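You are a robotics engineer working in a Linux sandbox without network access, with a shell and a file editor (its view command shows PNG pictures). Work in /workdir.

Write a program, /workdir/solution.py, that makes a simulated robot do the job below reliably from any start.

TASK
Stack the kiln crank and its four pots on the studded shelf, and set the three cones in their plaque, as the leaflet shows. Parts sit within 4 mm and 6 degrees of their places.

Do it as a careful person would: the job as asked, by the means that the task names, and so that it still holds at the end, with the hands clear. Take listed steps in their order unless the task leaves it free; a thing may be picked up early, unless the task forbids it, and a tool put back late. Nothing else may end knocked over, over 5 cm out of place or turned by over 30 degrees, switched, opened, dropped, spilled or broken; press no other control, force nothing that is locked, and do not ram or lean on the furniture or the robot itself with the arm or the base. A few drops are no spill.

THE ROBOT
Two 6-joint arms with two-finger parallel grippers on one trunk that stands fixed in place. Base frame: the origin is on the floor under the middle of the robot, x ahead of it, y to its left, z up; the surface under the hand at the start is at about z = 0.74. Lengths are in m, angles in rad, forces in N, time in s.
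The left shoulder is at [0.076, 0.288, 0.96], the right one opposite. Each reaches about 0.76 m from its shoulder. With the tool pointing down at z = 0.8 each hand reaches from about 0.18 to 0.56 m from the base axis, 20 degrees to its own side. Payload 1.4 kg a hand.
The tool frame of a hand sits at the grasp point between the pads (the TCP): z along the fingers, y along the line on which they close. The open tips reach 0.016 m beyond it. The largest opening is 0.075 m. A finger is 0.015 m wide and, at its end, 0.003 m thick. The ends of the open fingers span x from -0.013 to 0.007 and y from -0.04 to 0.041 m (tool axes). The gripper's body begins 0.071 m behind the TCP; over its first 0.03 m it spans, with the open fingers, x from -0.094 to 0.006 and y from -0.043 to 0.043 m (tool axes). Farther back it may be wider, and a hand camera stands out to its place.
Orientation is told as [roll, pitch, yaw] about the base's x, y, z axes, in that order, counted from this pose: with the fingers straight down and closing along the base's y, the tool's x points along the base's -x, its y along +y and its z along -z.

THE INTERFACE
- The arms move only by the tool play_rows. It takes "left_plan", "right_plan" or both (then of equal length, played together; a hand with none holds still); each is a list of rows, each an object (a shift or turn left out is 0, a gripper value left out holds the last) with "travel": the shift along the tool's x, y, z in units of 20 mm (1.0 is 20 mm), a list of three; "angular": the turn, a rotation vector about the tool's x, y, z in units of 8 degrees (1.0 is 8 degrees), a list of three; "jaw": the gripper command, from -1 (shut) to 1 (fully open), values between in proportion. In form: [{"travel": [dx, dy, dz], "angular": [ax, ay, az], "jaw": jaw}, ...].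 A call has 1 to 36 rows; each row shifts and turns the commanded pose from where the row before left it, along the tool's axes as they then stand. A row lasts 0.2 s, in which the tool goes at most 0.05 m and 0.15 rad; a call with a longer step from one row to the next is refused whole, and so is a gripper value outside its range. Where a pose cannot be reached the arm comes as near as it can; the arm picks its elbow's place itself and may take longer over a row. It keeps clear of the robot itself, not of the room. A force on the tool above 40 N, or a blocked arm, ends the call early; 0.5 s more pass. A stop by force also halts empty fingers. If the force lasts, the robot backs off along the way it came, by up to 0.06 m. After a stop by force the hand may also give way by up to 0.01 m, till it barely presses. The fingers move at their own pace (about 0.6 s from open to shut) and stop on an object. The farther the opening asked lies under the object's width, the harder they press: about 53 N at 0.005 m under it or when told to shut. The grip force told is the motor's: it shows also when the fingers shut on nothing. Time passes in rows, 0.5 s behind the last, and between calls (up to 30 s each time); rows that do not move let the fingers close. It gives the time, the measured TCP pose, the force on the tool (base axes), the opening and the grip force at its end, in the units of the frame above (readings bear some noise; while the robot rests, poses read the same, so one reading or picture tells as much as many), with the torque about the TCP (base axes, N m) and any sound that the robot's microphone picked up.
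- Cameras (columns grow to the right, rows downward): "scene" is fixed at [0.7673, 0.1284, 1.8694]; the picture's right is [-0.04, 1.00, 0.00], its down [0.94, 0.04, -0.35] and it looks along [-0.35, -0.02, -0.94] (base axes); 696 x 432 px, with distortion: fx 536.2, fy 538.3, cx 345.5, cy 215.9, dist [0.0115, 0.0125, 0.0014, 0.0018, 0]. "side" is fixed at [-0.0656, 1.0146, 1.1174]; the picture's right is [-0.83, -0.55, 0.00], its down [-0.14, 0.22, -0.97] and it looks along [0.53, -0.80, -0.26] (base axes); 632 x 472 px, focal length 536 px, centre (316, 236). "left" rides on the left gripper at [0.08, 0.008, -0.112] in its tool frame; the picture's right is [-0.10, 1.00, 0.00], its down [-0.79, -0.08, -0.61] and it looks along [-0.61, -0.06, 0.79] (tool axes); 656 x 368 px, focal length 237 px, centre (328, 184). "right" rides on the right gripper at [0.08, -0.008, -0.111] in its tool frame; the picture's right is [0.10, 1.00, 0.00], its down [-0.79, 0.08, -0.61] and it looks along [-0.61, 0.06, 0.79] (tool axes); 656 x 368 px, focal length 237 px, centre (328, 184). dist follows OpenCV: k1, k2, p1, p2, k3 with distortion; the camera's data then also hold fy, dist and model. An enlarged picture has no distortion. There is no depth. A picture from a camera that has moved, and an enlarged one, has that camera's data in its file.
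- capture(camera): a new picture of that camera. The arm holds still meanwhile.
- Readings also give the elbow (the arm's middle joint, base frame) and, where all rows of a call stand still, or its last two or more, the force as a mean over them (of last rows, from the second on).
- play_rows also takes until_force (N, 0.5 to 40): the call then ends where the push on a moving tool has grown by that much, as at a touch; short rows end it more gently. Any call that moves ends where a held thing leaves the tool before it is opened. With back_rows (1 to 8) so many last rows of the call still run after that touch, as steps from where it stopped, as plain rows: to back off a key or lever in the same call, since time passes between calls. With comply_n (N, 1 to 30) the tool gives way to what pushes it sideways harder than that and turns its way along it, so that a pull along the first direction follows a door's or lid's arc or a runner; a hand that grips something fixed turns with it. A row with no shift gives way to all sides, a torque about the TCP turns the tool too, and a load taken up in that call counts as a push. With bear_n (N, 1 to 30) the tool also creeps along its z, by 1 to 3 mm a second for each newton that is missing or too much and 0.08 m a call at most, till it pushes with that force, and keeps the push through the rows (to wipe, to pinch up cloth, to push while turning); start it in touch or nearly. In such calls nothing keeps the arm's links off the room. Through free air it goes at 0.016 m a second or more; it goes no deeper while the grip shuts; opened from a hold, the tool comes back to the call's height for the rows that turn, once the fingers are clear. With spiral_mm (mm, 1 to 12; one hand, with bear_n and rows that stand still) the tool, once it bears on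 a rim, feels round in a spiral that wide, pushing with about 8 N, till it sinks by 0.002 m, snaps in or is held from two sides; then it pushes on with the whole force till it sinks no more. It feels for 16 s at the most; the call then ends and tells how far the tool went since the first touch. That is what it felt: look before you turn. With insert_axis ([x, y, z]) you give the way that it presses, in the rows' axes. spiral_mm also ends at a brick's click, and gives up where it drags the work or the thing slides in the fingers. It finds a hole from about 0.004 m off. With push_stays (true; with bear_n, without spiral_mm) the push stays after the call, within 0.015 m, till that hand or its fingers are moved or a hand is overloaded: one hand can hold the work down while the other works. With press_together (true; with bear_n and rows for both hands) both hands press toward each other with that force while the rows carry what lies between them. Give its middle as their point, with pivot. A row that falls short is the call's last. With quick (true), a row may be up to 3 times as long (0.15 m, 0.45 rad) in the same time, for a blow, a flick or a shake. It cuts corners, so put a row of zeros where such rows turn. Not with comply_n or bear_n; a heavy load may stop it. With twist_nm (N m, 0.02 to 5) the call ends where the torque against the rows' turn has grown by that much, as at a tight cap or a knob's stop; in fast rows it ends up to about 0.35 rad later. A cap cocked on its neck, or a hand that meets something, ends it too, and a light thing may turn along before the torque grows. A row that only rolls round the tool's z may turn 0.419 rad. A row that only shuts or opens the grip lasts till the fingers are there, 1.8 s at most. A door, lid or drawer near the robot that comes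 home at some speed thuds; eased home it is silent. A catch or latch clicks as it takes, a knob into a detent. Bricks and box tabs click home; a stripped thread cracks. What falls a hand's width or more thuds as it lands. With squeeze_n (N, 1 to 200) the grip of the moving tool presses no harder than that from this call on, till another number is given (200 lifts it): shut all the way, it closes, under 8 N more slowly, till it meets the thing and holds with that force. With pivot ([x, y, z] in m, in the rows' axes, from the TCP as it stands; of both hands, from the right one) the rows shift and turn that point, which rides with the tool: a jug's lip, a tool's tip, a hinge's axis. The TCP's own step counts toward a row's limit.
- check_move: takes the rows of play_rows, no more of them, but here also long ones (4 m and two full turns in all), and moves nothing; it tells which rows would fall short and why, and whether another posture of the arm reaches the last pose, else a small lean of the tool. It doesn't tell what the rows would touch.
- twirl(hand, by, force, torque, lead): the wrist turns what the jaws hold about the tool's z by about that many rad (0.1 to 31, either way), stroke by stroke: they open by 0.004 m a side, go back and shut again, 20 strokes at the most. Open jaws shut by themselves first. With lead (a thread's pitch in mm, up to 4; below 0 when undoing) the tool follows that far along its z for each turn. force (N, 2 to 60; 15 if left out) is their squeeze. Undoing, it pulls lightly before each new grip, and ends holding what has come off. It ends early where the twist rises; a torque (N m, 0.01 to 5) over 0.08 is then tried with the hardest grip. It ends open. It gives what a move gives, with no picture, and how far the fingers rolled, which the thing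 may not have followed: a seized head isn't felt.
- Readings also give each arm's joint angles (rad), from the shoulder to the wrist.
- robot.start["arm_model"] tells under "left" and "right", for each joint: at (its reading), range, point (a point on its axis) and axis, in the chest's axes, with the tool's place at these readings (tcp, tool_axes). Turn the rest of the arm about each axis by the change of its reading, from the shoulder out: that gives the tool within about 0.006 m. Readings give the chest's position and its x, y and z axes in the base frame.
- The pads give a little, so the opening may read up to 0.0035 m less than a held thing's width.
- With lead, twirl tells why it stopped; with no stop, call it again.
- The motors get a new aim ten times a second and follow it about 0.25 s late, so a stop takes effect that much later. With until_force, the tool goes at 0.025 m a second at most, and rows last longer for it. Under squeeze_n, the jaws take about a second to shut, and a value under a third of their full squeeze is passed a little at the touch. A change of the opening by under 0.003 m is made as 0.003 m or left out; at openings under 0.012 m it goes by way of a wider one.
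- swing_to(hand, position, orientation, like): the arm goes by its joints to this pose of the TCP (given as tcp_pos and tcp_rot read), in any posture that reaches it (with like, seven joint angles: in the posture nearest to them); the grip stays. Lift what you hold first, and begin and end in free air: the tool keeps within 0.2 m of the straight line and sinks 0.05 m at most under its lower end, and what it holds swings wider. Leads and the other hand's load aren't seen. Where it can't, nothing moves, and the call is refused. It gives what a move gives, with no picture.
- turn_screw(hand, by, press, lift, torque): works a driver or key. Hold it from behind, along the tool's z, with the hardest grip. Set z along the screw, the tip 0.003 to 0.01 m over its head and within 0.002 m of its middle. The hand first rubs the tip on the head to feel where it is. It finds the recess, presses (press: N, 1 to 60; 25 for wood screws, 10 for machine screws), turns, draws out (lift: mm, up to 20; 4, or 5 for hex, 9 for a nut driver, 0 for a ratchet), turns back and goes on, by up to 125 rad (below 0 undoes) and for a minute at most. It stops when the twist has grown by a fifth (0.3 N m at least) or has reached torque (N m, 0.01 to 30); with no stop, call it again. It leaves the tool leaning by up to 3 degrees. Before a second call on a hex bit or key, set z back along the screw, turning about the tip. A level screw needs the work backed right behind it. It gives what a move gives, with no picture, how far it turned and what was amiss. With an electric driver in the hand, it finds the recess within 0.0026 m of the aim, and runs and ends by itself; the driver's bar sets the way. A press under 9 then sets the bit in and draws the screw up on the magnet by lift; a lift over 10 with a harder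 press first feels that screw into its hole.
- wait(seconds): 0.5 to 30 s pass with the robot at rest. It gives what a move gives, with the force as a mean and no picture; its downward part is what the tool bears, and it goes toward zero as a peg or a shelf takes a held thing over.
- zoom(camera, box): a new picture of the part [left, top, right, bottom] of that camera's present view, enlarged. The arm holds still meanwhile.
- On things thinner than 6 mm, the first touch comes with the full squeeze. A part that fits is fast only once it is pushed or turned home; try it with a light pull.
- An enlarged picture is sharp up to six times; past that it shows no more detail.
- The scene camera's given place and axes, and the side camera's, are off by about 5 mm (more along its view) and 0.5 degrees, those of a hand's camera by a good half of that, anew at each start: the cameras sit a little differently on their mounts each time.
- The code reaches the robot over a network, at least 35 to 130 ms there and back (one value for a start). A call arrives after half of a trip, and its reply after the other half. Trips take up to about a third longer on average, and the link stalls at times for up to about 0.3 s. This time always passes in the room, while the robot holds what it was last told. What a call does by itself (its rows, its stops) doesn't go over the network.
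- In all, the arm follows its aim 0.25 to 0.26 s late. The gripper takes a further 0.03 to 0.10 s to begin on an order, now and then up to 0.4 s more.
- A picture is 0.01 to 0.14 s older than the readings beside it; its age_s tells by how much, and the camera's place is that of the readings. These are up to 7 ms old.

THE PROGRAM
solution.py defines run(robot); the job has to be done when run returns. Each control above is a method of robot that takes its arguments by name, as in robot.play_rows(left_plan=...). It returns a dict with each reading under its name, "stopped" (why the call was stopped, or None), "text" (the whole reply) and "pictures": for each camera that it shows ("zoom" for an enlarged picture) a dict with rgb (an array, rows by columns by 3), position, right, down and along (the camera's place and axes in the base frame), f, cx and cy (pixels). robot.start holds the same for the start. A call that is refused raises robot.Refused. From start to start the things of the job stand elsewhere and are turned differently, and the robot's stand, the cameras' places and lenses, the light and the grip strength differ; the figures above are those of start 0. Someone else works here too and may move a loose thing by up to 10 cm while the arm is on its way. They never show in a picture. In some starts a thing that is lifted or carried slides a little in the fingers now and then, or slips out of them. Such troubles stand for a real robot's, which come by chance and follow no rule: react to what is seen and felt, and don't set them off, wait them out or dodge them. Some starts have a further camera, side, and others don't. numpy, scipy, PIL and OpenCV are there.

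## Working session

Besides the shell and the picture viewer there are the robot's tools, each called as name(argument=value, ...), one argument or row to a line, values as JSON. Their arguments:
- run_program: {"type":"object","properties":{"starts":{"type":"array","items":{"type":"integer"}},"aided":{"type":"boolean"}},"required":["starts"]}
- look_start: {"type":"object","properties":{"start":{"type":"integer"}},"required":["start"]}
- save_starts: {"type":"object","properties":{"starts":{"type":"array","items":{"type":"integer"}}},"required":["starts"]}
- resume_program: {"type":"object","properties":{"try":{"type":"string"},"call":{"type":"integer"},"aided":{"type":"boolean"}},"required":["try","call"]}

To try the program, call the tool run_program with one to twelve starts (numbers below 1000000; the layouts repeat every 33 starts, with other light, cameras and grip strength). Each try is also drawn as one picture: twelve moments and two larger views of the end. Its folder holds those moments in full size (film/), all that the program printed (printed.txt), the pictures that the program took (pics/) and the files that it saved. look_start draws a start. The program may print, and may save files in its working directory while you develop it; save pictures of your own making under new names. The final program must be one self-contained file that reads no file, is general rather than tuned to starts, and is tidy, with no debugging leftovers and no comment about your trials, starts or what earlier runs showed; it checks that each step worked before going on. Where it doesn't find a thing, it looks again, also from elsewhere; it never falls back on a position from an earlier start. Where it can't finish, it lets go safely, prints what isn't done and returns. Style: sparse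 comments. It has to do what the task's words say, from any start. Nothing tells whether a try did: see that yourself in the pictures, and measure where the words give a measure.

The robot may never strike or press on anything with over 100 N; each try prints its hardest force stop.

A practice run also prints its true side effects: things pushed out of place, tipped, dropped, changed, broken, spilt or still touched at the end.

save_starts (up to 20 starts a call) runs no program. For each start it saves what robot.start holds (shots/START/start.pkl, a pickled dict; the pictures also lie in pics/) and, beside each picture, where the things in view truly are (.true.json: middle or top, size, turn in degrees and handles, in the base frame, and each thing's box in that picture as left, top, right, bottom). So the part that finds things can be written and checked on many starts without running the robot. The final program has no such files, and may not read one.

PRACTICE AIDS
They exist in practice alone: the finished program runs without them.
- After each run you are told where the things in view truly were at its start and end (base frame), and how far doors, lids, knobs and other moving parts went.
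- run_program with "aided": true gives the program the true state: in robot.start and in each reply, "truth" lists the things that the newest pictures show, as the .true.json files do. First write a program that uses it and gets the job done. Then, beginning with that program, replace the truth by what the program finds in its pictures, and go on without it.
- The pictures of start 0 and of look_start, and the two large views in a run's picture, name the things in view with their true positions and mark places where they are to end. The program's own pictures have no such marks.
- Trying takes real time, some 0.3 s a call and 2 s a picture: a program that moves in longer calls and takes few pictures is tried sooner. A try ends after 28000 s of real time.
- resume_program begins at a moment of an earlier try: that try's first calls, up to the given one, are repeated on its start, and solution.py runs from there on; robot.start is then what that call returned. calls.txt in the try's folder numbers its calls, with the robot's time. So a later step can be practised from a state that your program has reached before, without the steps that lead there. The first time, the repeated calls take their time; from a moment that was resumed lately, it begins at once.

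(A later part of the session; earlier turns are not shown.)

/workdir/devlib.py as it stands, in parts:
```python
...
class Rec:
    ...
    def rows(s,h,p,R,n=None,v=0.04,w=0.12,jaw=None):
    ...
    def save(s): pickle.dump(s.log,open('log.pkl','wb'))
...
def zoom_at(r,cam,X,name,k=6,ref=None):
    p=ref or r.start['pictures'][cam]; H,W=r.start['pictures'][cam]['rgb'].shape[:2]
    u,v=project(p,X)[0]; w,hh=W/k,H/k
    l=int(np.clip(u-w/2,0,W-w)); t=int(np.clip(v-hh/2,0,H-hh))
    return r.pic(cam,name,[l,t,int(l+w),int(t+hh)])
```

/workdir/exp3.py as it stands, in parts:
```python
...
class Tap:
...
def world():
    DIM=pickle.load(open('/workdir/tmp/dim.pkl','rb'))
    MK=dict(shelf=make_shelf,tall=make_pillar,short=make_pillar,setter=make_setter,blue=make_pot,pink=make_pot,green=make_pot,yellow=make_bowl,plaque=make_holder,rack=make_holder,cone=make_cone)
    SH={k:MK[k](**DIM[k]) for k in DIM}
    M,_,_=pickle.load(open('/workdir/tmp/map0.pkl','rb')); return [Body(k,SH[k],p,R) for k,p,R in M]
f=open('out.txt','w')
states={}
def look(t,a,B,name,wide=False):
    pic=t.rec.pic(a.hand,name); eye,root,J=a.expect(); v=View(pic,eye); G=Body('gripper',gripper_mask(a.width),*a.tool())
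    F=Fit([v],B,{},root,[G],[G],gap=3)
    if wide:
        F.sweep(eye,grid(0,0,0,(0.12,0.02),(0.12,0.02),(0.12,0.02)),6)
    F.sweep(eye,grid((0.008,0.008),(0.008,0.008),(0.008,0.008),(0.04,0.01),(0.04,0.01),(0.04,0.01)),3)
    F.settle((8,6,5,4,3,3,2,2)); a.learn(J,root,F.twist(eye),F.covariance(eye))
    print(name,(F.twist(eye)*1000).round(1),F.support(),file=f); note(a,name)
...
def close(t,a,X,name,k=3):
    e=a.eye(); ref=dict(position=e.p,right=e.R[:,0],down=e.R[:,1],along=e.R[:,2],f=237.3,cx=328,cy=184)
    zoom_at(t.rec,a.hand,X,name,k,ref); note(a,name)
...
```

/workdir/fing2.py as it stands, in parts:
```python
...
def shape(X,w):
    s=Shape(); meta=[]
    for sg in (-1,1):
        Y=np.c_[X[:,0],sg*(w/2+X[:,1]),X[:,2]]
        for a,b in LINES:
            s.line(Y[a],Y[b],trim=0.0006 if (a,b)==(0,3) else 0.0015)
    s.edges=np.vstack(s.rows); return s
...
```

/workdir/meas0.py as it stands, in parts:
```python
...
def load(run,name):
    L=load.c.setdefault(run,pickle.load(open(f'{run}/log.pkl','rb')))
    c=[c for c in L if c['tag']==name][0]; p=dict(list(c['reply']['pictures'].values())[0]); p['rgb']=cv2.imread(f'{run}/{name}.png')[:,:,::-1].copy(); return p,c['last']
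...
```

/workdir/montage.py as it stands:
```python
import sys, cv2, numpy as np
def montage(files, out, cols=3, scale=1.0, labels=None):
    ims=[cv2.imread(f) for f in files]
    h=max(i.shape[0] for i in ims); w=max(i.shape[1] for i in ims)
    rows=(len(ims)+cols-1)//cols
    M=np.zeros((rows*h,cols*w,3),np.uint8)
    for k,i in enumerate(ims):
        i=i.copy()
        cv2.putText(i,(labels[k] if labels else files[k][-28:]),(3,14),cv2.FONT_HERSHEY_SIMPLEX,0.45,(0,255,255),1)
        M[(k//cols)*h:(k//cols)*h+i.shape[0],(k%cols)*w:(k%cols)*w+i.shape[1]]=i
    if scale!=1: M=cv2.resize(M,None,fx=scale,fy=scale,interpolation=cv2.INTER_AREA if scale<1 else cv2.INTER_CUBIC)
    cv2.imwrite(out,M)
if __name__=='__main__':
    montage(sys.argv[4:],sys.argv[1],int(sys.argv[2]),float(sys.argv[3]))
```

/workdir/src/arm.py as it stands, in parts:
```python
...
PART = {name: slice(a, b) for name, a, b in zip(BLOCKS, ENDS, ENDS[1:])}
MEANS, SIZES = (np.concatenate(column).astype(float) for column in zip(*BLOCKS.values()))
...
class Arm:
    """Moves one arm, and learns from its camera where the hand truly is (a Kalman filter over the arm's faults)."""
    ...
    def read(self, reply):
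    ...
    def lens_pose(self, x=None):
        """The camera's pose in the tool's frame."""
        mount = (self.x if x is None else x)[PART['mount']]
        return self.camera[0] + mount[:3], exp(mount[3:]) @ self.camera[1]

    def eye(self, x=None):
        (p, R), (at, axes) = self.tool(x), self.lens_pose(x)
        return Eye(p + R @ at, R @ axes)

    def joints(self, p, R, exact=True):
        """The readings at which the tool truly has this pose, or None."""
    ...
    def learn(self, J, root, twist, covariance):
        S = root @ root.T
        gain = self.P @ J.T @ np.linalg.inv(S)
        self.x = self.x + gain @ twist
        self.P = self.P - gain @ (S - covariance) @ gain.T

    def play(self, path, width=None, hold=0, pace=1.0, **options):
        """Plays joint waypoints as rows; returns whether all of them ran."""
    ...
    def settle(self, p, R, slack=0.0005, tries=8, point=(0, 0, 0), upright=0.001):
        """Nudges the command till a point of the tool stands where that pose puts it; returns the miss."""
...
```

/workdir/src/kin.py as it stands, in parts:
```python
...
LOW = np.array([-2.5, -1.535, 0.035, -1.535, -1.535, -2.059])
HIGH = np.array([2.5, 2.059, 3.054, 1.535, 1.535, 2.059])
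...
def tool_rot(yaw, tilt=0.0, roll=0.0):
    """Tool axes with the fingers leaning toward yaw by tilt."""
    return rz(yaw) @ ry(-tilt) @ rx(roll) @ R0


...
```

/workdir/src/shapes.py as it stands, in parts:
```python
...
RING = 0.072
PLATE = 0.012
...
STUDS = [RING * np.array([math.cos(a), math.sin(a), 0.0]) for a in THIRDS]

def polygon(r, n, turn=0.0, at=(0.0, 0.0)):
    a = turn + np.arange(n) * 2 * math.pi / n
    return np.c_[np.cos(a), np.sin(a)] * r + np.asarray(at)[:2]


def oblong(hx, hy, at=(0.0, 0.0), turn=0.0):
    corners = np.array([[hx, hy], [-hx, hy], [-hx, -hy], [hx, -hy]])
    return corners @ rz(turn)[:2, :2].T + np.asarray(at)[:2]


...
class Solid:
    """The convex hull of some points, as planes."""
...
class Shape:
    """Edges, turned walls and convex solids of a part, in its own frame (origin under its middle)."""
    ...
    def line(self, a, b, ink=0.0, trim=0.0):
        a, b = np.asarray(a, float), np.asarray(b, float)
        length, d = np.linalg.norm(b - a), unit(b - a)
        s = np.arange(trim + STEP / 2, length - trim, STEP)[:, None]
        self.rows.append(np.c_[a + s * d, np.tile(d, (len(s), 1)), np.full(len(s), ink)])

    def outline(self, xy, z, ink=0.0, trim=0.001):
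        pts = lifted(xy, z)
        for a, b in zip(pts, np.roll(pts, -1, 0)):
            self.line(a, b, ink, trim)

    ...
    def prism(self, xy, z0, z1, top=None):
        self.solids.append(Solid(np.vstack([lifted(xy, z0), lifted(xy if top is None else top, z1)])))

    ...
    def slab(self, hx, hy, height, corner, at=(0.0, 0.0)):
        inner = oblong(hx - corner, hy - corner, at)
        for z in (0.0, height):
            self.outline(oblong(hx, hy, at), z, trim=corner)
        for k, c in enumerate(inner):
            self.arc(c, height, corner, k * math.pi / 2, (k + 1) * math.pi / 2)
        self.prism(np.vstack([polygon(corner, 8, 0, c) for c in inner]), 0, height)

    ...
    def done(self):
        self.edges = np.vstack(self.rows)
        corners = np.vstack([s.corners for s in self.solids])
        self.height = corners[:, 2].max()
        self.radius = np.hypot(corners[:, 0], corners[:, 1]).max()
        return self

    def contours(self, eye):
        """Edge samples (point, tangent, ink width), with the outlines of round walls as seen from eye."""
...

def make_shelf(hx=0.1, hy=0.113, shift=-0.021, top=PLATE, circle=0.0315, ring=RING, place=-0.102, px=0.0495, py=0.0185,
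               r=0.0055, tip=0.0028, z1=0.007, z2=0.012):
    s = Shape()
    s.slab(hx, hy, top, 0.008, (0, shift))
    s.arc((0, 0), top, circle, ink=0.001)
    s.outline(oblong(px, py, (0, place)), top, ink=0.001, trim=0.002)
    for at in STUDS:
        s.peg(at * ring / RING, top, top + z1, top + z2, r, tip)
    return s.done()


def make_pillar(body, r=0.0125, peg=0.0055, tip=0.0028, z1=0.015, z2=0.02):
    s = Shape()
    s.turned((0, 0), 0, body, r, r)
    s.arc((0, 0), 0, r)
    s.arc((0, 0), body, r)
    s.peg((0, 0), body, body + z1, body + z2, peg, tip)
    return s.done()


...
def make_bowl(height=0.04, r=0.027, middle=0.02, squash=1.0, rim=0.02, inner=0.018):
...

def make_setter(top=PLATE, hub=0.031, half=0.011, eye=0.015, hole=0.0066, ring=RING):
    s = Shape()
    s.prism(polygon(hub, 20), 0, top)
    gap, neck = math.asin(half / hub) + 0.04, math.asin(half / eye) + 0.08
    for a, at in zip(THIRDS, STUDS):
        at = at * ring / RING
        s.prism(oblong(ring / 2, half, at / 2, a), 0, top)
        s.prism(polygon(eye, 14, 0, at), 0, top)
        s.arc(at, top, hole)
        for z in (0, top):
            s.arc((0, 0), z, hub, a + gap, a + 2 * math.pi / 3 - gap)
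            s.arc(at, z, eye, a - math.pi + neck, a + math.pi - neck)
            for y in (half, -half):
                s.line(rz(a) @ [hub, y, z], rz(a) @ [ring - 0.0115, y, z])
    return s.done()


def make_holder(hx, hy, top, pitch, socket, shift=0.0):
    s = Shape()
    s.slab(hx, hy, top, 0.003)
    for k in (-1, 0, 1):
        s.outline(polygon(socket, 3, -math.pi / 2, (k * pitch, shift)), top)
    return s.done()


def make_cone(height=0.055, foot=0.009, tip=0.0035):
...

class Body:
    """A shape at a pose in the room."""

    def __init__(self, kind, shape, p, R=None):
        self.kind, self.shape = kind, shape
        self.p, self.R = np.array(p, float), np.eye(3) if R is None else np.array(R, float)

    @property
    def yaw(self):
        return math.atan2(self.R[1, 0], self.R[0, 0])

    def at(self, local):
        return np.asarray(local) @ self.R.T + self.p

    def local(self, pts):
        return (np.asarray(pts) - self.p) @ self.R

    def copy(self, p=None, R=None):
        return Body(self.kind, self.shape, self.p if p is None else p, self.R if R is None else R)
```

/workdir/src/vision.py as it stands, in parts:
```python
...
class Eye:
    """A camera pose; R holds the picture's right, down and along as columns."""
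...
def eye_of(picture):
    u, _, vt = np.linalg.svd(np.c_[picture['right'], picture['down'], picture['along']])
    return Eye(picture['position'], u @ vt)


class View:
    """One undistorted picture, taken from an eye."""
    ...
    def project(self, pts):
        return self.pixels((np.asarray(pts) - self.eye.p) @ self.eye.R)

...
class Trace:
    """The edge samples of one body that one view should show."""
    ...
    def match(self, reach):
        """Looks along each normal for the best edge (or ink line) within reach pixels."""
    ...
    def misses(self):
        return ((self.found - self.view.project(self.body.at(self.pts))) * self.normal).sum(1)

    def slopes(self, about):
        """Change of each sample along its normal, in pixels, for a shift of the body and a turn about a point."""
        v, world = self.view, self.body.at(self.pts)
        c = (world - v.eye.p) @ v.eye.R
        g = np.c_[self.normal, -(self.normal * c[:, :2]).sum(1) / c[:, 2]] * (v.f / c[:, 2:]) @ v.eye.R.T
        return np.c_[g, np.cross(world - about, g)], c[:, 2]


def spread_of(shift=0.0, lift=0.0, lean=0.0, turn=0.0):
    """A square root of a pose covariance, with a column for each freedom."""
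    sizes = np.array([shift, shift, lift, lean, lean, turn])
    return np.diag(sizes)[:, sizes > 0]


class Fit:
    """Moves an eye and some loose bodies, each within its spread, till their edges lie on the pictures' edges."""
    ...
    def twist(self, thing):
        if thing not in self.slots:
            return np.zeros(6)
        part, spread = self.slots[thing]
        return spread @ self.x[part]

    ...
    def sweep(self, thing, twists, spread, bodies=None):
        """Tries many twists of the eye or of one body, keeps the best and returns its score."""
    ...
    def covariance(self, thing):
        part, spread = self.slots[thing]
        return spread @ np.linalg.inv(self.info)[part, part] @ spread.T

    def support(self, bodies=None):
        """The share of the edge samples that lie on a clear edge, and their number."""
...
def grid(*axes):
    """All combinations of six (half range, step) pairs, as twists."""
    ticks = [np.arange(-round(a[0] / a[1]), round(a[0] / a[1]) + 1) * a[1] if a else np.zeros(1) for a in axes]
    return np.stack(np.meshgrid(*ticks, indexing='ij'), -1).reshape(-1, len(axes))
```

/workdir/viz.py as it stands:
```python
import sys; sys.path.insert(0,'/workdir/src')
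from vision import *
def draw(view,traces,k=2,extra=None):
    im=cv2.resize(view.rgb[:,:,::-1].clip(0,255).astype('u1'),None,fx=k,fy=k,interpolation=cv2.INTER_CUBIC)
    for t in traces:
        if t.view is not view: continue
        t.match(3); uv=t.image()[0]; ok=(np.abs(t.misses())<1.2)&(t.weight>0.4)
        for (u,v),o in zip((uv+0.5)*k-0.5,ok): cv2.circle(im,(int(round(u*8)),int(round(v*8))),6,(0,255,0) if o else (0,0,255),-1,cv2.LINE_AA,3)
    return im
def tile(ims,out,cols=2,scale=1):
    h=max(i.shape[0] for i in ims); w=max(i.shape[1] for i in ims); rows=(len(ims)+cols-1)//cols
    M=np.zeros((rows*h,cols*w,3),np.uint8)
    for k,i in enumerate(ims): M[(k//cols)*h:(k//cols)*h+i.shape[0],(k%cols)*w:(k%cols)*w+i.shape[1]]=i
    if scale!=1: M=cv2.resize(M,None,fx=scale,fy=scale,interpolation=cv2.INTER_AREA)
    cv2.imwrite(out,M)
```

View /workdir/tmp/m1.png

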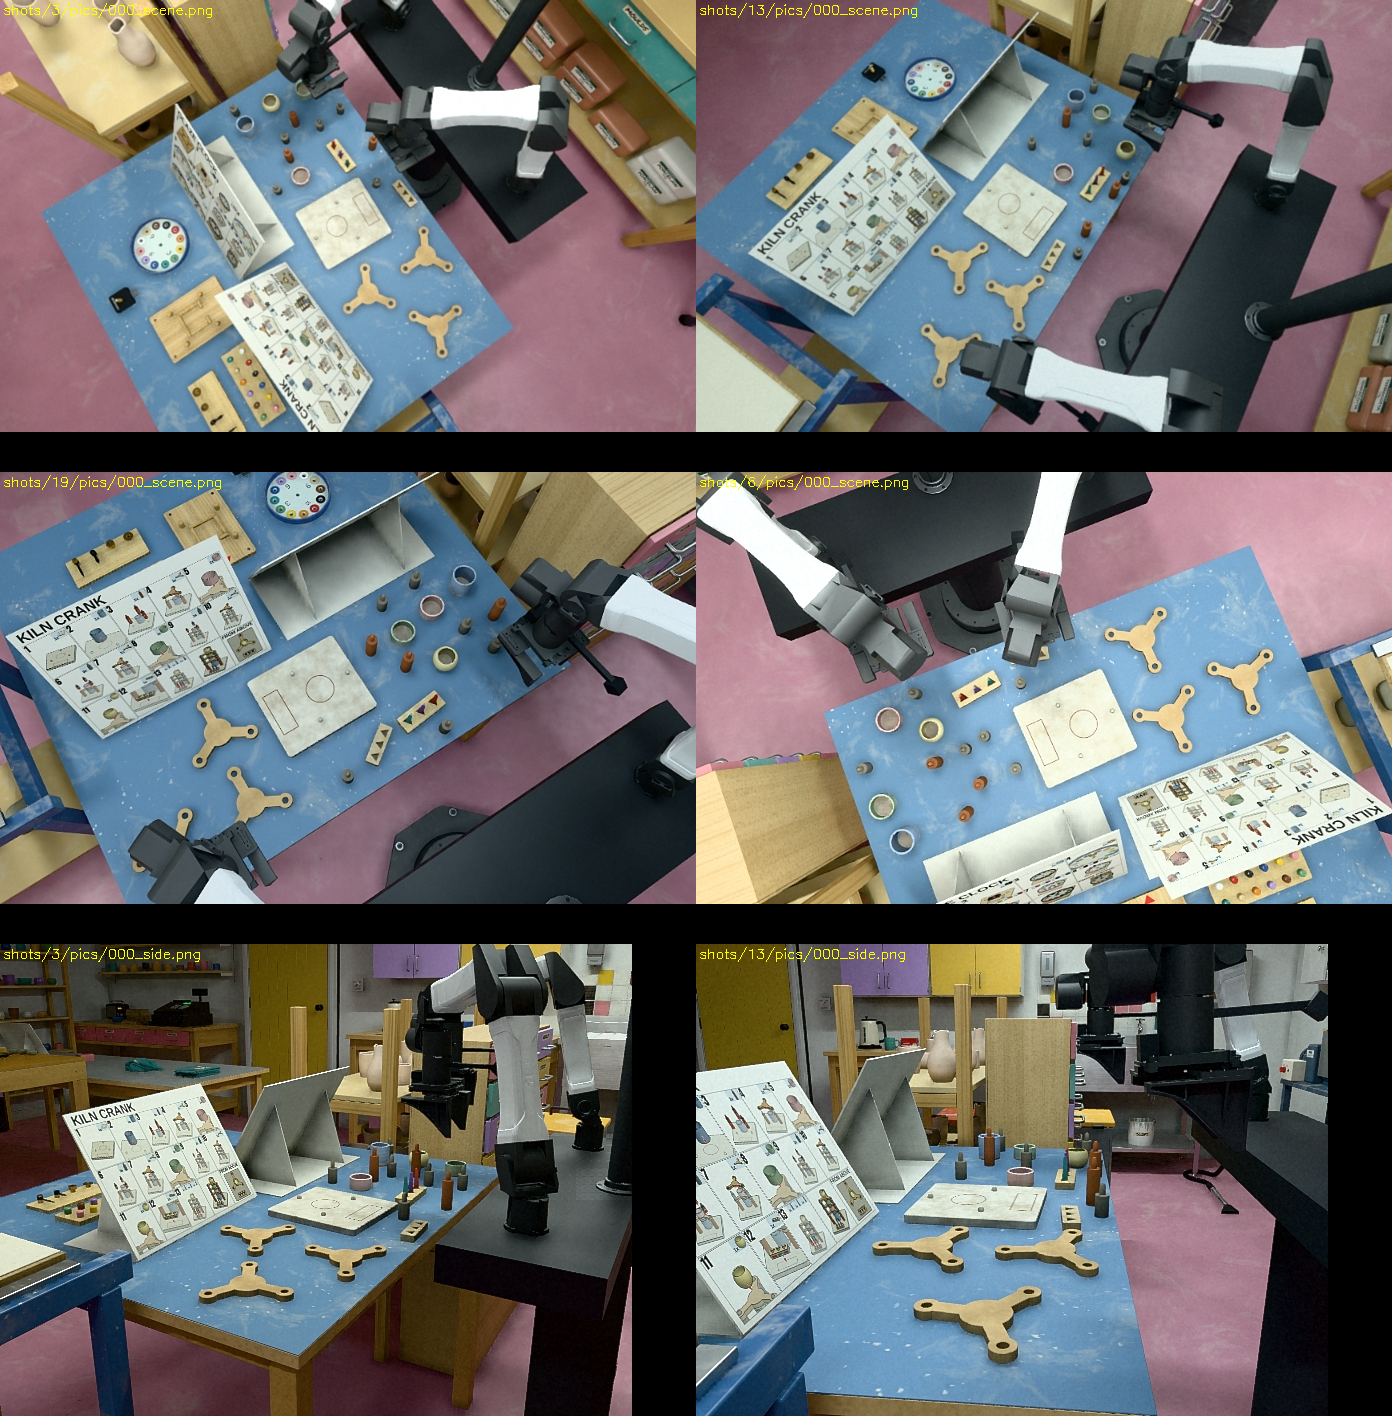

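```bash
cd /workdir && cat > grip0.py <<'E'
from meas0 import *
from viz import *
RUN='runs/007_start0'
S=pickle.load(open(RUN+'/states.pkl','rb'))
def box(x0,x1,y0,y1,z0,z1): return [(x,y,z) for x in(x0,x1) for y in(y0,y1) for z in(z0,z1)]
def hand(w):
    H=[]
    for s in(-1,1):
        H.append([(x,s*(w/2+t),z) for x,t,z in [(0.0055,0,0.0163),(0.0055,0.0027,0.0163),(-0.006,0,0.015),(-0.006,0.0027,0.015),(0.0056,0,-0.012),(0.0056,0.0075,-0.012),(-0.029,0,-0.012),(-0.029,0.0075,-0.012)]])
        H.append([(x,s*(w/2+t),z) for x,t,z in [(0.0056,0,-0.012),(0.0056,0.0075,-0.012),(-0.029,0,-0.012),(-0.029,0.0075,-0.012),(0.0056,0,-0.068),(0.0056,0.029,-0.068),(0.0056,0.029,-0.058),(-0.094,0,-0.068),(-0.094,0.029,-0.068),(-0.094,0,-0.058),(-0.094,0.029,-0.058)]])
    H.append(box(-0.094,0.006,-0.043,0.043,-0.088,-0.068))
    H.append(box(-0.094,-0.07,-0.018,0.018,-0.112,-0.088))
    return H
ims=[]
for n in ('gs0','gs1','gs2','gd0','gd1','gd3'):
    pic,_=load(RUN,n); st=S['gs'+n[2]]; p,R=st['tool']; pts,axes,_,_=st['links']; v=View(pic,eye_of(pic)); im=(255*(pic['rgb'][:,:,::-1]/255.)**(0.6 if n[1]=='d' else 1)).astype('u1').copy()
    if n[1]=='s':
        _,ep,eR=pickle.load(open('tmp/map0.pkl','rb')); v.eye=Eye(ep,eR)
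    for h in hand(st['width']):
        uv=v.project(np.array(h)@R.T+p); cv2.polylines(im,[cv2.convexHull(uv.astype('f4')).astype('i4')],True,(0,255,0),1)
    sp=[(p+R@c,r) for c,r in [((-0.044,0,-0.105),0.03),((-0.044,0,-0.135),0.03),((0.084,0.008,-0.117),0.018),((0.05,0.006,-0.119),0.007),((0.02,0.004,-0.121),0.007)]]
    c=pts[4]; sp+=[(c,0.033),(c+0.045*axes[4],0.036),(c+0.065*axes[4],0.036),((c+pts[3])/2,0.036),(pts[3],0.04)]+[(pts[3]+(pts[2]-pts[3])*k,0.04) for k in(0.2,0.4,0.6,0.8)]
    for c,r in sp:
        uv=v.project(c); cv2.circle(im,tuple(int(a) for a in uv),int(r*v.f/((c-v.eye.p)@v.eye.R[:,2])),(0,0,255),1)
    ims.append(im[:436])
tile(ims,'tmp/m1.png',2)
E
python grip0.py
```

```text
(no output)
```

View /workdir/tmp/m1.png

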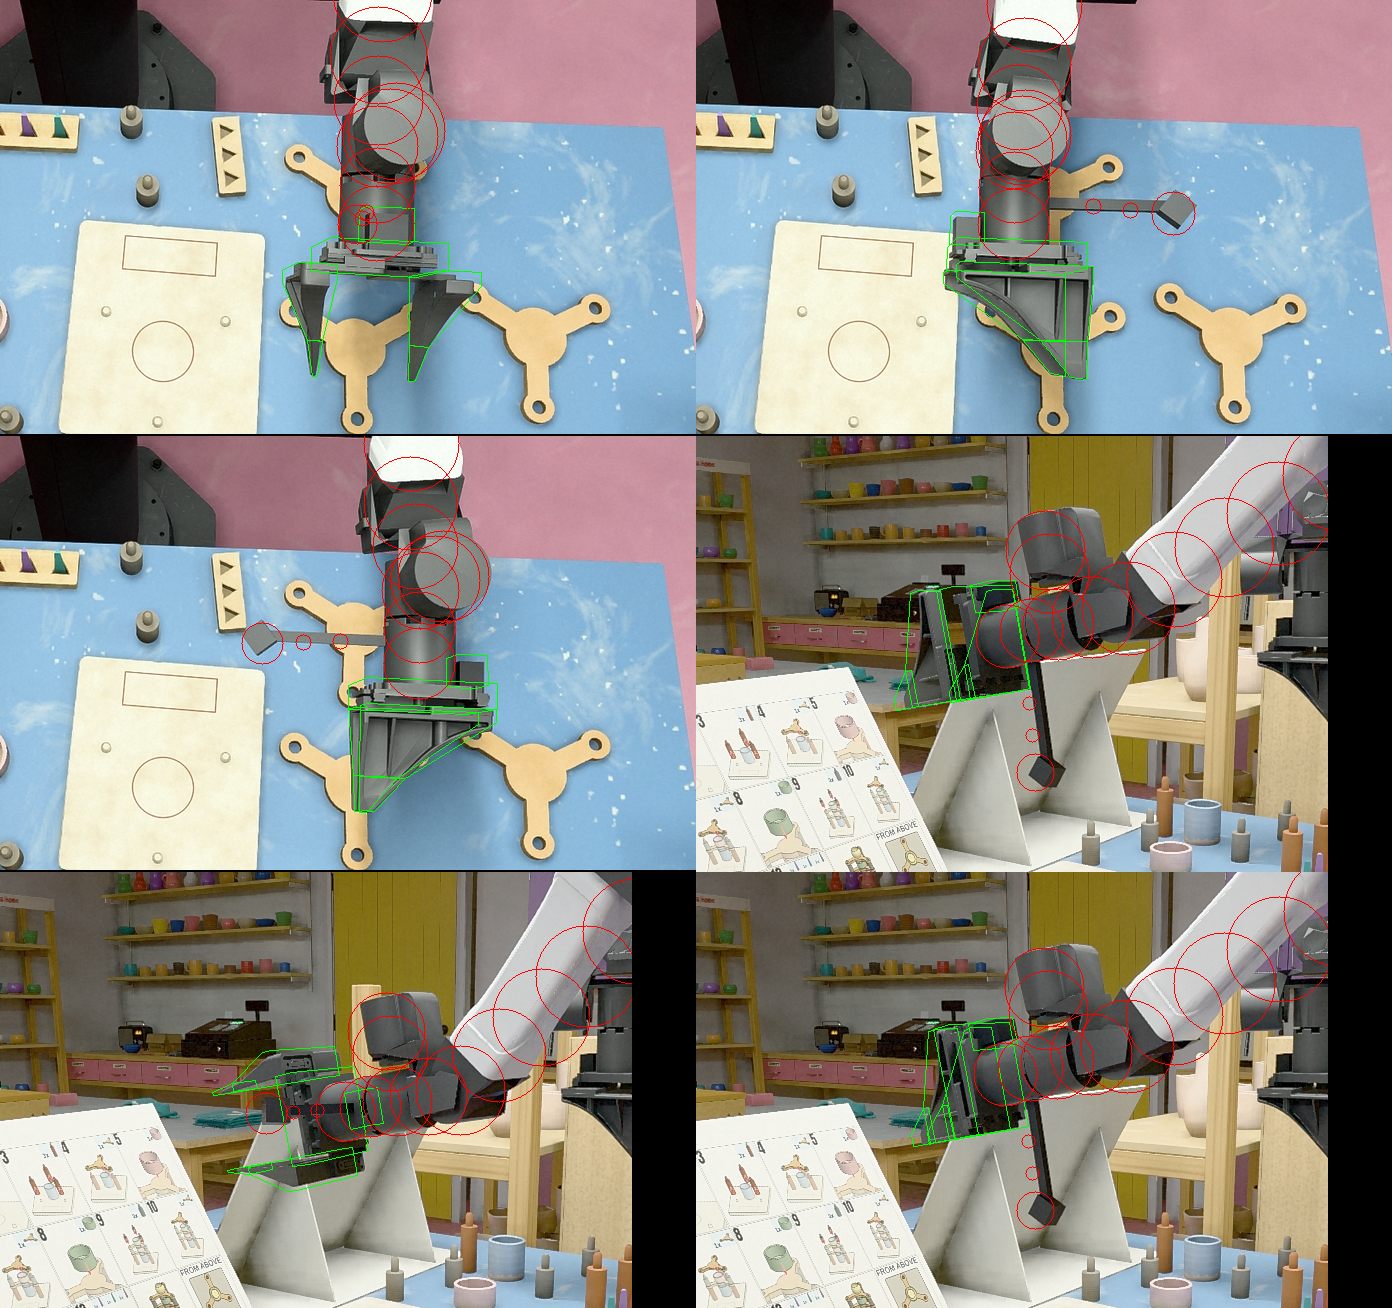

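```bash
cd /workdir && python - <<'E'
import re
s=open('src/shapes.py').read()
s=s.replace("""def make_shelf(hx=0.1, hy=0.113, shift=-0.021, top=PLATE, circle=0.0315, ring=RING, place=-0.102, px=0.0495, py=0.0185,
               r=0.0055, tip=0.0028, z1=0.007, z2=0.012):""","""def make_shelf(hx=0.1, hy=0.113, shift=-0.0222, top=0.016, circle=0.0314, ring=RING, place=-0.1025, px=0.0494, py=0.0183,
               r=0.0053, tip=0.003, z1=0.0037, z2=0.0082):""")
s=s.replace("r=0.0125, peg=0.0055, tip=0.0028, z1=0.015, z2=0.02)","r=0.0123, peg=0.0054, tip=0.003, z1=0.0156, z2=0.0204)")
s=s.replace("hub=0.031, half=0.011, eye=0.015, hole","hub=0.0309, half=0.011, eye=0.0153, hole")
s=s.replace("class Body:","""def finger_corners(width, side, rows):
    return np.array([(x, side * (width / 2 + t), z) for x, t, z in rows])


def make_finger_edges(width):
    s = Shape()
    for side in (-1, 1):
        c = finger_corners(width, side, FINGER_EDGES)
        for a, b in ((0, 1), (1, 2), (3, 4), (4, 5)):
            s.line(c[a], c[b], trim=0.002)
        s.line(c[0], c[3], trim=0.0006)
    s.edges = np.vstack(s.rows)
    return s


def make_gripper(width):
    s = Shape()
    for side in (-1, 1):
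        levels = [finger_corners(width, side, [(x, t, z) for x in (far, 0.0056) for t in (0, thick)])
                  for z, far, thick in FINGER]
        s.solids += [Solid(np.vstack(levels[:2])), Solid(np.vstack(levels[1:]))]
    s.prism(oblong(0.05, 0.046, (-0.044, 0)), -0.09, -0.062)
    return s


class Body:""")
s=s.replace("\n\n\ndef polygon","""
FINGER = [(0.0163, -0.0055, 0.0027), (-0.012, -0.029, 0.0075), (-0.058, -0.094, 0.029), (-0.068, -0.094, 0.029)]
FINGER_EDGES = [(0.0052, 0.0027, 0.0163), (0.0056, 0.0075, -0.0117), (0.0055, 0.0236, -0.05), (0.0039, 0.0004, 0.0164),
                (-0.0072, -0.0002, 0.0135), (-0.0434, 0.0015, -0.0288)]


def polygon""",1)
open('src/shapes.py','w').write(s)
E
cat > exp4.py <<'E'
import sys; sys.path.insert(0,'/workdir'); sys.path.insert(0,'/workdir/src')
from exp3 import *
import exp3
exp3.gripper_mask=make_gripper
import vision
def mount(t,a):
    e=Eye(*a.lens_pose()); V=[View(t.rec.pic(a.hand,'m'+a.hand,[164,92,492,276]),e)]
    off=np.array([0,0,1.]); e.p=e.p+off
    G=Body('fingers',make_finger_edges(a.width),off); root=np.diag(SIZES[PART['mount']]); F=Fit(V,[G],{},root,gap=2)
    F.sweep(e,grid((0.01,0.001),(0.007,0.001),(0.01,0.001),0,0,0),4); F.settle((6,5,4,3,2,2))
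    J=np.eye(len(a.x))[PART['mount']]; a.learn(J,root,F.twist(e),F.covariance(e)); print('mount',F.twist(e)*1000,np.sqrt(np.diag(F.covariance(e)))*1000,F.support(),file=f)
def go(a,p,R,**kw):
    q=a.joints(np.array(p,float),R)
    if q is None or not ((q>LOW).all() and (q<HIGH).all()): print('unreachable',p,q,file=f); return
    if not a.play([q],**kw): print('stopped',p,file=f)
def run(robot):
    t=Tap(robot); B=world(); L,Rr=Arm(t,'left'),Arm(t,'right'); K={b.kind:b for b in B}
    try:
        mount(t,L); mount(t,Rr)
        look(t,L,B,'L0',True); look(t,Rr,B,'R0',True)
        go(L,[0.42,0.25,0.9],tool_rot(0.6,0.1)); look(t,L,B,'L1')
        go(L,[0.5,0.15,0.9],tool_rot(-0.8,0.4)); look(t,L,B,'L2')
        go(L,[0.33,0.2,0.9],tool_rot(-0.3,0.1)); go(L,[0.35,0.2,0.82],tool_rot(-0.3,0.1)); look(t,L,B,'L3'); close(t,L,K['plaque'].p,'plaque0')
        go(L,[0.35,0.24,0.82],tool_rot(-1.3,0.3)); look(t,L,B,'L4'); close(t,L,K['plaque'].p,'plaque1')
        go(L,[0.45,0.24,0.9],tool_rot(0,0.3)); st=K['shelf'].at(STUDS[1]+[0,0,0.02])
        go(L,st+[0,0,0.04],tool_rot(-0.2,0.5)); look(t,L,B,'L5'); close(t,L,st,'stud',6)
        go(L,[0.4,0.35,0.95],tool_rot(0,0.2)); look(t,L,B,'L6')
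        go(Rr,[0.36,-0.1,0.92],tool_rot(0.9,0.2)); look(t,Rr,B,'R1')
        go(Rr,[0.45,-0.2,0.92],tool_rot(-0.2,0.3)); look(t,Rr,B,'R2')
        y=K['yellow'].p; go(Rr,[0.36,-0.27,0.92],tool_rot(0.2,0.4)); go(Rr,[0.36,-0.28,0.86],tool_rot(0.0,0.6)); look(t,Rr,B,'R3'); close(t,Rr,y+[0,0,0.02],'yellow',3)
        go(Rr,[0.33,-0.2,0.93],tool_rot(0.3,0.4))
        go(Rr,[0.31,-0.02,0.9],tool_rot(0.3,0.5)); go(Rr,[0.31,-0.02,0.85],tool_rot(0.3,0.5)); look(t,Rr,B,'R4'); close(t,Rr,K['rack'].p+[0,0,0.03],'cones0',2.5)
        go(Rr,[0.3,0.02,0.88],tool_rot(1.2,0.5)); look(t,Rr,B,'R5'); close(t,Rr,K['rack'].p+[0,0,0.03],'cones1',2.5); close(t,Rr,np.array([0.306,0.093,0.78]),'pillar',4)
        zoom_at(t.rec,'side',K['rack'].p+[0,0,0.03],'cones2',6)
    finally:
        t.rec.save(); pickle.dump(states,open('states.pkl','wb')); f.close()
E
cp exp4.py solution.py; python - <<'E'
import sys; sys.path.insert(0,'/workdir/src')
from arm import *
import pickle
M,_,_=pickle.load(open('/workdir/tmp/map0.pkl','rb'))
for k,p,R in M: print(k,p.round(3),round(math.degrees(math.atan2(R[1,0],R[0,0]))))
E
```

```text
shelf [0.557 0.137 0.74 ] -92
blue [ 0.564 -0.202  0.74 ] -83
tall [ 0.626 -0.199  0.74 ] 36
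tall [ 0.375 -0.079  0.74 ] 167
tall [ 0.357 -0.138  0.74 ] -26
setter [0.374 0.34  0.74 ] -93
pink [ 0.533 -0.054  0.74 ] -32
short [0.304 0.093 0.74 ] 108
short [ 0.634 -0.016  0.74 ] 157
short [ 0.467 -0.28   0.74 ] -80
setter [0.544 0.336 0.74 ] -90
green [ 0.357 -0.236  0.74 ] -145
short [ 0.475 -0.144  0.74 ] -18
short [0.384 0.114 0.74 ] -47
short [ 0.604 -0.118  0.74 ] -39
setter [0.525 0.523 0.74 ] 27
rack [ 0.316 -0.021  0.74 ] -90
plaque [0.336 0.202 0.74 ] -174
yellow [ 0.373 -0.324  0.74 ] 0
```

run_program(
  starts=[0],
  aided=true,
)

```text
start 0: the program ran to its end; ended at 50 s after 39 calls; force stops 0; side effects: none; picture: runs/008_start0/film.png
truly, at the start (base frame, m): studded kiln shelf middle [0.537, 0.138, 0.752], turned -92.0 degrees; blue sake cup middle [0.566, -0.202, 0.768], turned -83.0 degrees; tall crank pillar middle [0.627, -0.199, 0.785], turned 36.0 degrees; tall crank pillar middle [0.376, -0.079, 0.785], turned 167.0 degrees; tall crank pillar middle [0.359, -0.138, 0.785], turned -26.0 degrees; three-armed setter middle [0.394, 0.339, 0.746], turned -93.0 degrees; pink ramekin middle [0.534, -0.054, 0.755], turned -32.0 degrees; short crank pillar middle [0.306, 0.093, 0.77], turned 108.0 degrees; short crank pillar middle [0.636, -0.016, 0.77], turned 157.0 degrees; short crank pillar middle [0.468, -0.28, 0.77], turned -80.0 degrees; three-armed setter middle [0.564, 0.336, 0.746], turned -90.0 degrees; green ramekin middle [0.358, -0.235, 0.755], turned -145.0 degrees; short crank pillar middle [0.476, -0.144, 0.77], turned -18.0 degrees; short crank pillar middle [0.386, 0.114, 0.77], turned -47.0 degrees; short crank pillar middle [0.605, -0.118, 0.77], turned -39.0 degrees; three-armed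 setter middle [0.518, 0.539, 0.746], turned 27.0 degrees
truly, at the end (base frame, m): studded kiln shelf middle [0.537, 0.138, 0.752], turned -92.0 degrees; blue sake cup middle [0.566, -0.202, 0.768], turned -83.0 degrees; tall crank pillar middle [0.627, -0.199, 0.785], turned 36.0 degrees; tall crank pillar middle [0.376, -0.079, 0.785], turned 167.0 degrees; tall crank pillar middle [0.359, -0.138, 0.785], turned -26.0 degrees; three-armed setter middle [0.394, 0.339, 0.746], turned -93.0 degrees; pink ramekin middle [0.534, -0.054, 0.755], turned -32.0 degrees; short crank pillar middle [0.306, 0.093, 0.77], turned 108.0 degrees; short crank pillar middle [0.636, -0.016, 0.77], turned 157.0 degrees; short crank pillar middle [0.468, -0.28, 0.77], turned -80.0 degrees; three-armed setter middle [0.564, 0.336, 0.746], turned -90.0 degrees; green ramekin middle [0.358, -0.235, 0.755], turned -145.0 degrees; short crank pillar middle [0.476, -0.144, 0.77], turned -18.0 degrees; short crank pillar middle [0.386, 0.114, 0.77], turned -47.0 degrees; short crank pillar middle [0.605, -0.118, 0.77], turned -39.0 degrees; three-armed setter middle [0.518, 0.539, 0.746], turned 27.0 degrees
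```

```bash
cd /workdir && R=runs/008_start0 && cat $R/out.txt && python montage.py tmp/m1.png 2 1 $R/plaque0.png $R/plaque1.png $R/stud.png $R/yellow.png $R/cones0.png $R/cones1.png $R/pillar.png $R/cones2.png
```

```text
mount [-4.7249  3.8819  1.9556 -2.8995 -3.5304  1.367 ] [0.2771 0.6193 0.304  2.512  2.837  3.6379] (np.float32(0.991863), 381)
mount [-0.7654 -2.6084 -2.338  -4.5942 -2.181   2.5709] [0.2876 0.6255 0.3254 2.4389 2.9472 3.5831] (np.float32(0.96502703), 374)
L0 [ -3.9  -0.4  -0.9  15.4 -30.9 -24.1] (np.float32(0.93772), 1708)
R0 [  1.5   5.1   3.9 -32.4  13.2 -59.4] (np.float32(0.93276787), 1421)
L1 [-1.2  0.1  0.1 -8.6  3.1  0.8] (np.float32(0.937747), 953)
L2 [-0.2  0.7  0.1  0.3 -3.3  1.1] (np.float32(0.9011341), 1007)
L3 [-0.2  1.1  0.4 -0.1  1.5  0.5] (np.float32(0.9087199), 1512)
L4 [ 0.  -0.2  0.5  1.  -0.5 -1.7] (np.float32(0.8939977), 947)
L5 [-0.1  0.2 -0.9 -1.6 -0.2 -1.4] (np.float32(0.9281233), 1155)
L6 [ 0.2 -0.6  0.4 -1.6 -0.7 -2. ] (np.float32(0.9292957), 1290)
R1 [-1.7 -1.4 -0.   1.   4.7  0.1] (np.float32(0.90799975), 1056)
R2 [-0.3  1.5 -0.4  3.1  2.4  0.1] (np.float32(0.90730315), 768)
R3 [ 0.8  0.3 -1.2 -0.8  1.3 -1.8] (np.float32(0.8615163), 1278)
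R4 [-0.4  1.  -0.2 -1.7  0.4  1.7] (np.float32(0.9042819), 1728)
R5 [ 0.7 -0.5  0.2 -2.1 -1.5 -1.9] (np.float32(0.9038235), 1042)
```

View /workdir/tmp/m1.png

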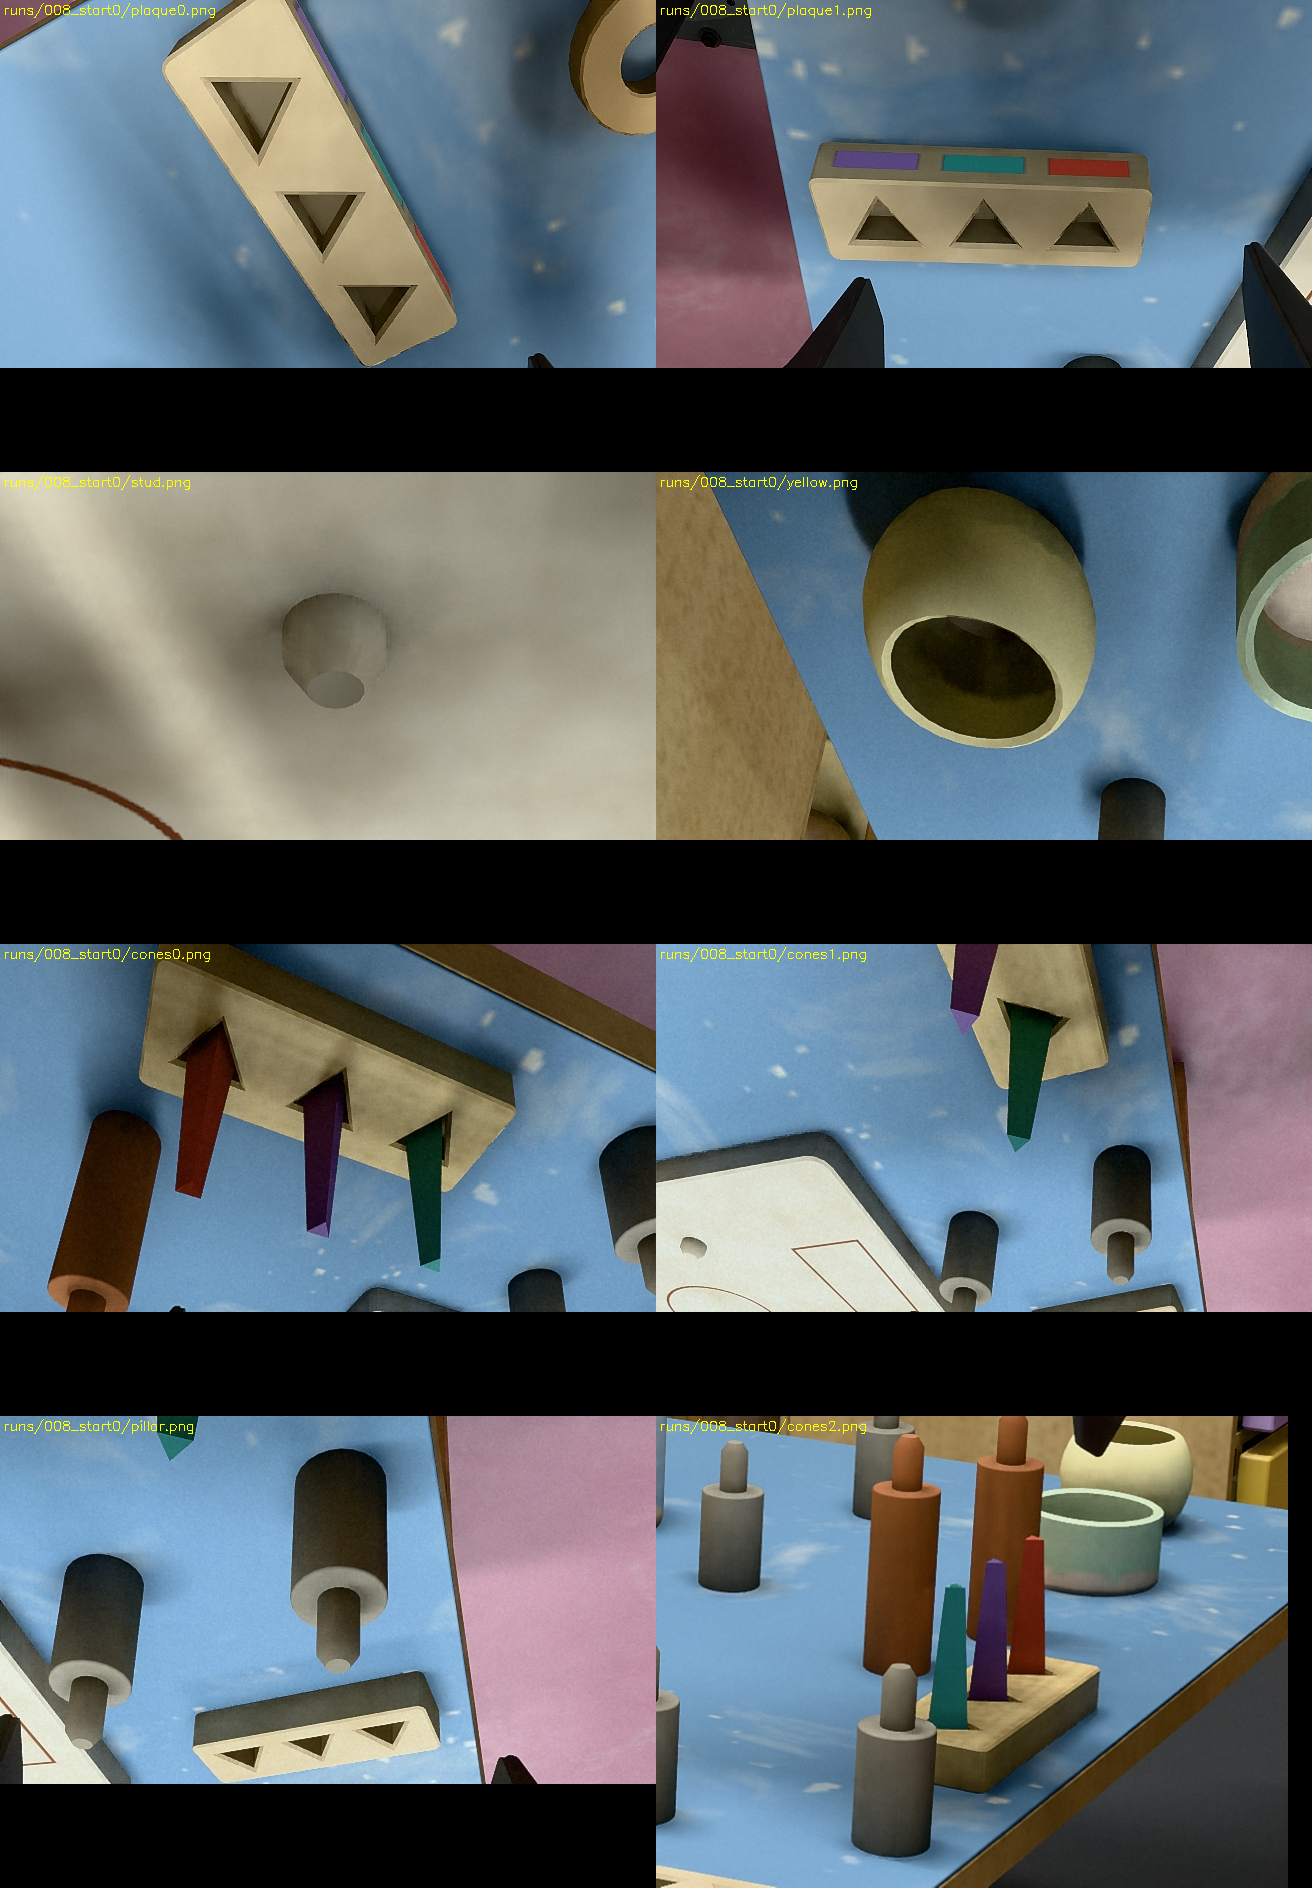

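```bash
cd /workdir && cat > fit8.py <<'E'
from meas0 import *
from viz import *
from scipy.optimize import least_squares
from scipy.spatial import cKDTree
def numfit(views,make,x0,names,reaches=(8,6,4,3,2),prior=None,blockers=(),gap=3):
    """make(x)->list of bodies; numeric edge fit"""
    x=np.array(x0,float); prior=np.full(len(x),0.003) if prior is None else np.array(prior)
    for reach in reaches:
        B=make(x); P=[make(x+d) for d in np.diag(prior*0.02)]; H=np.diag(1/prior**2); g=-(x-x0)/prior**2*0.2; T=[]
        for v in views:
            for i,b in enumerate(B):
                t=Trace(v,b,B+list(blockers),gap)
                if not len(t.pts): continue
                T.append(t); t.match(reach); r=t.misses(); sl,_=t.slopes(b.p); w=t.weight/(1+(r/(0.4*reach))**2)**2; W=b.at(t.pts); J=[]
                for Bp,d in zip(P,prior*0.02):
                    c=Bp[i]; rows=c.shape.contours(c.local(v.eye.p)); pts=c.at(rows[:,:3]); pts[:,2]=np.maximum(pts[:,2],TABLE+PAINT); k=cKDTree(pts).query(W)[1]; tan=rows[k,3:6]@c.R.T
                    dp=pts[k]-W; dp-=tan*((dp*tan).sum(1)/(tan**2).sum(1))[:,None]; dp[np.linalg.norm(dp,axis=1)>0.0003]=0; J.append((dp*sl[:,:3]).sum(1)/d)
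                J=np.array(J).T; H+=J.T@(w[:,None]*J); g+=J.T@(w*r)
        x=x+np.linalg.solve(H,g)
    print({n:(round(a*1000,2),round(s*1000,2)) for n,a,s in zip(names,x.tolist(),np.sqrt(np.diag(np.linalg.inv(H))).tolist())})
    B=make(x); return x,[draw(v,[Trace(v,b,B,gap) for b in B],1) for v in views]
def view(RUN,n):
    S=pickle.load(open(RUN+'/states.pkl','rb')); return View(load(RUN,n)[0],Eye(*S[n]['eye']))
if __name__=='__main__':
    RUN='runs/008_start0'; ims=[]
    M,_,_=pickle.load(open('tmp/map0.pkl','rb')); K={k:(p,R) for k,p,R in M}
    def holder(hx,hy,top,pitch,s0,s1,ch,shift):
        s=Shape(); s.slab(hx,hy,top,0.003)
        for k in(-1,0,1):
            s.outline(polygon(s0,3,-math.pi/2,(k*pitch,shift)),top); s.outline(polygon(s1,3,-math.pi/2,(k*pitch,shift)),top-ch)
        s.done(); s.solids=[]; s.prism(oblong(hx,hy),0,top-ch-0.0003); return s
    for n,kind,d in (('plaque0','plaque',[0.045,0.015,0.0153,0.028,0.0112,0.009,0.001,0.002]),('plaque1','plaque',[0.045,0.015,0.0153,0.028,0.0112,0.009,0.001,0.002])):
        v=view(RUN,n); p,R=K[kind]; b=Body(kind,holder(*d),p,R); Fit([v],[b],{},spread_of(0.001,0.001,0.002,0.002)).settle((6,4,3,2))
        x,im=numfit([v],lambda x:[Body(kind,holder(*d[:3],*x),p,R)],d[3:],'pitch s0 s1 ch shift'.split(),(3,3,2,2),prior=[0.001,0.001,0.001,0.0002,0.001]); ims+=im
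    p,R=K['rack']; rack=Body('rack',make_holder(0.055,0.02,0.0156,0.036,0.0119,0.002),p,R); V=[view(RUN,n) for n in('cones0','cones1')]
    for v in V: Fit([v],[rack],{},spread_of(0.0007,0.0007,0.002,0.002)).settle((6,4,3,2))
    x,im=numfit(V,lambda x:[Body('cone',make_cone(*x[:3]),rack.at([k*0.036+x[4+k],x[7+k]+0.002,0.0156]),R) for k in(-1,0,1)],[0.05,0.0075,0.0035,0,0,0,0,0,0],'h foot tip x x x y y y'.split(),(14,12,10,8,6,4,3,2),prior=[0.005,0.002,0.002]+[0.0005]*6); ims+=im
    def bowl(h,r,m,sq,rim,inner): return make_bowl(h,r,m,sq,rim,inner)
    p,R=K['yellow']; x,im=numfit([view(RUN,'yellow')],lambda x:[Body('y',bowl(*x[:6]),p+[x[6],x[7],0])],[0.0405,0.0276,0.021,1,0.021,0.019,0,0],'h r m sq rim inner x y'.split(),(12,10,8,6,4,3,2),prior=[0.002,0.002,0.002,0.1,0.002,0.002,0.001,0.001]); ims+=im
    tile(ims,'tmp/m1.png')
E
python fit8.py
```

```text
{'pitch': (28.2, 0.03), 's0': (10.88, 0.06), 's1': (8.97, 0.07), 'ch': (0.76, 0.11), 'shift': (1.59, 0.03)}
{'pitch': (28.12, 0.04), 's0': (10.84, 0.06), 's1': (8.76, 0.13), 'ch': (1.11, 0.12), 'shift': (1.37, 0.04)}
{'h': (49.68, 0.07), 'foot': (7.74, 0.04), 'tip': (3.77, 0.03), 'x': (-0.05, 0.03), 'y': (0.0, 0.13)}
{'h': (40.62, 0.71), 'r': (27.87, 0.16), 'm': (21.88, 0.81), 'sq': (915.22, 5.67), 'rim': (21.28, 0.13), 'inner': (19.25, 0.11), 'x': (-0.7, 0.77), 'y': (0.0, 0.19)}
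```

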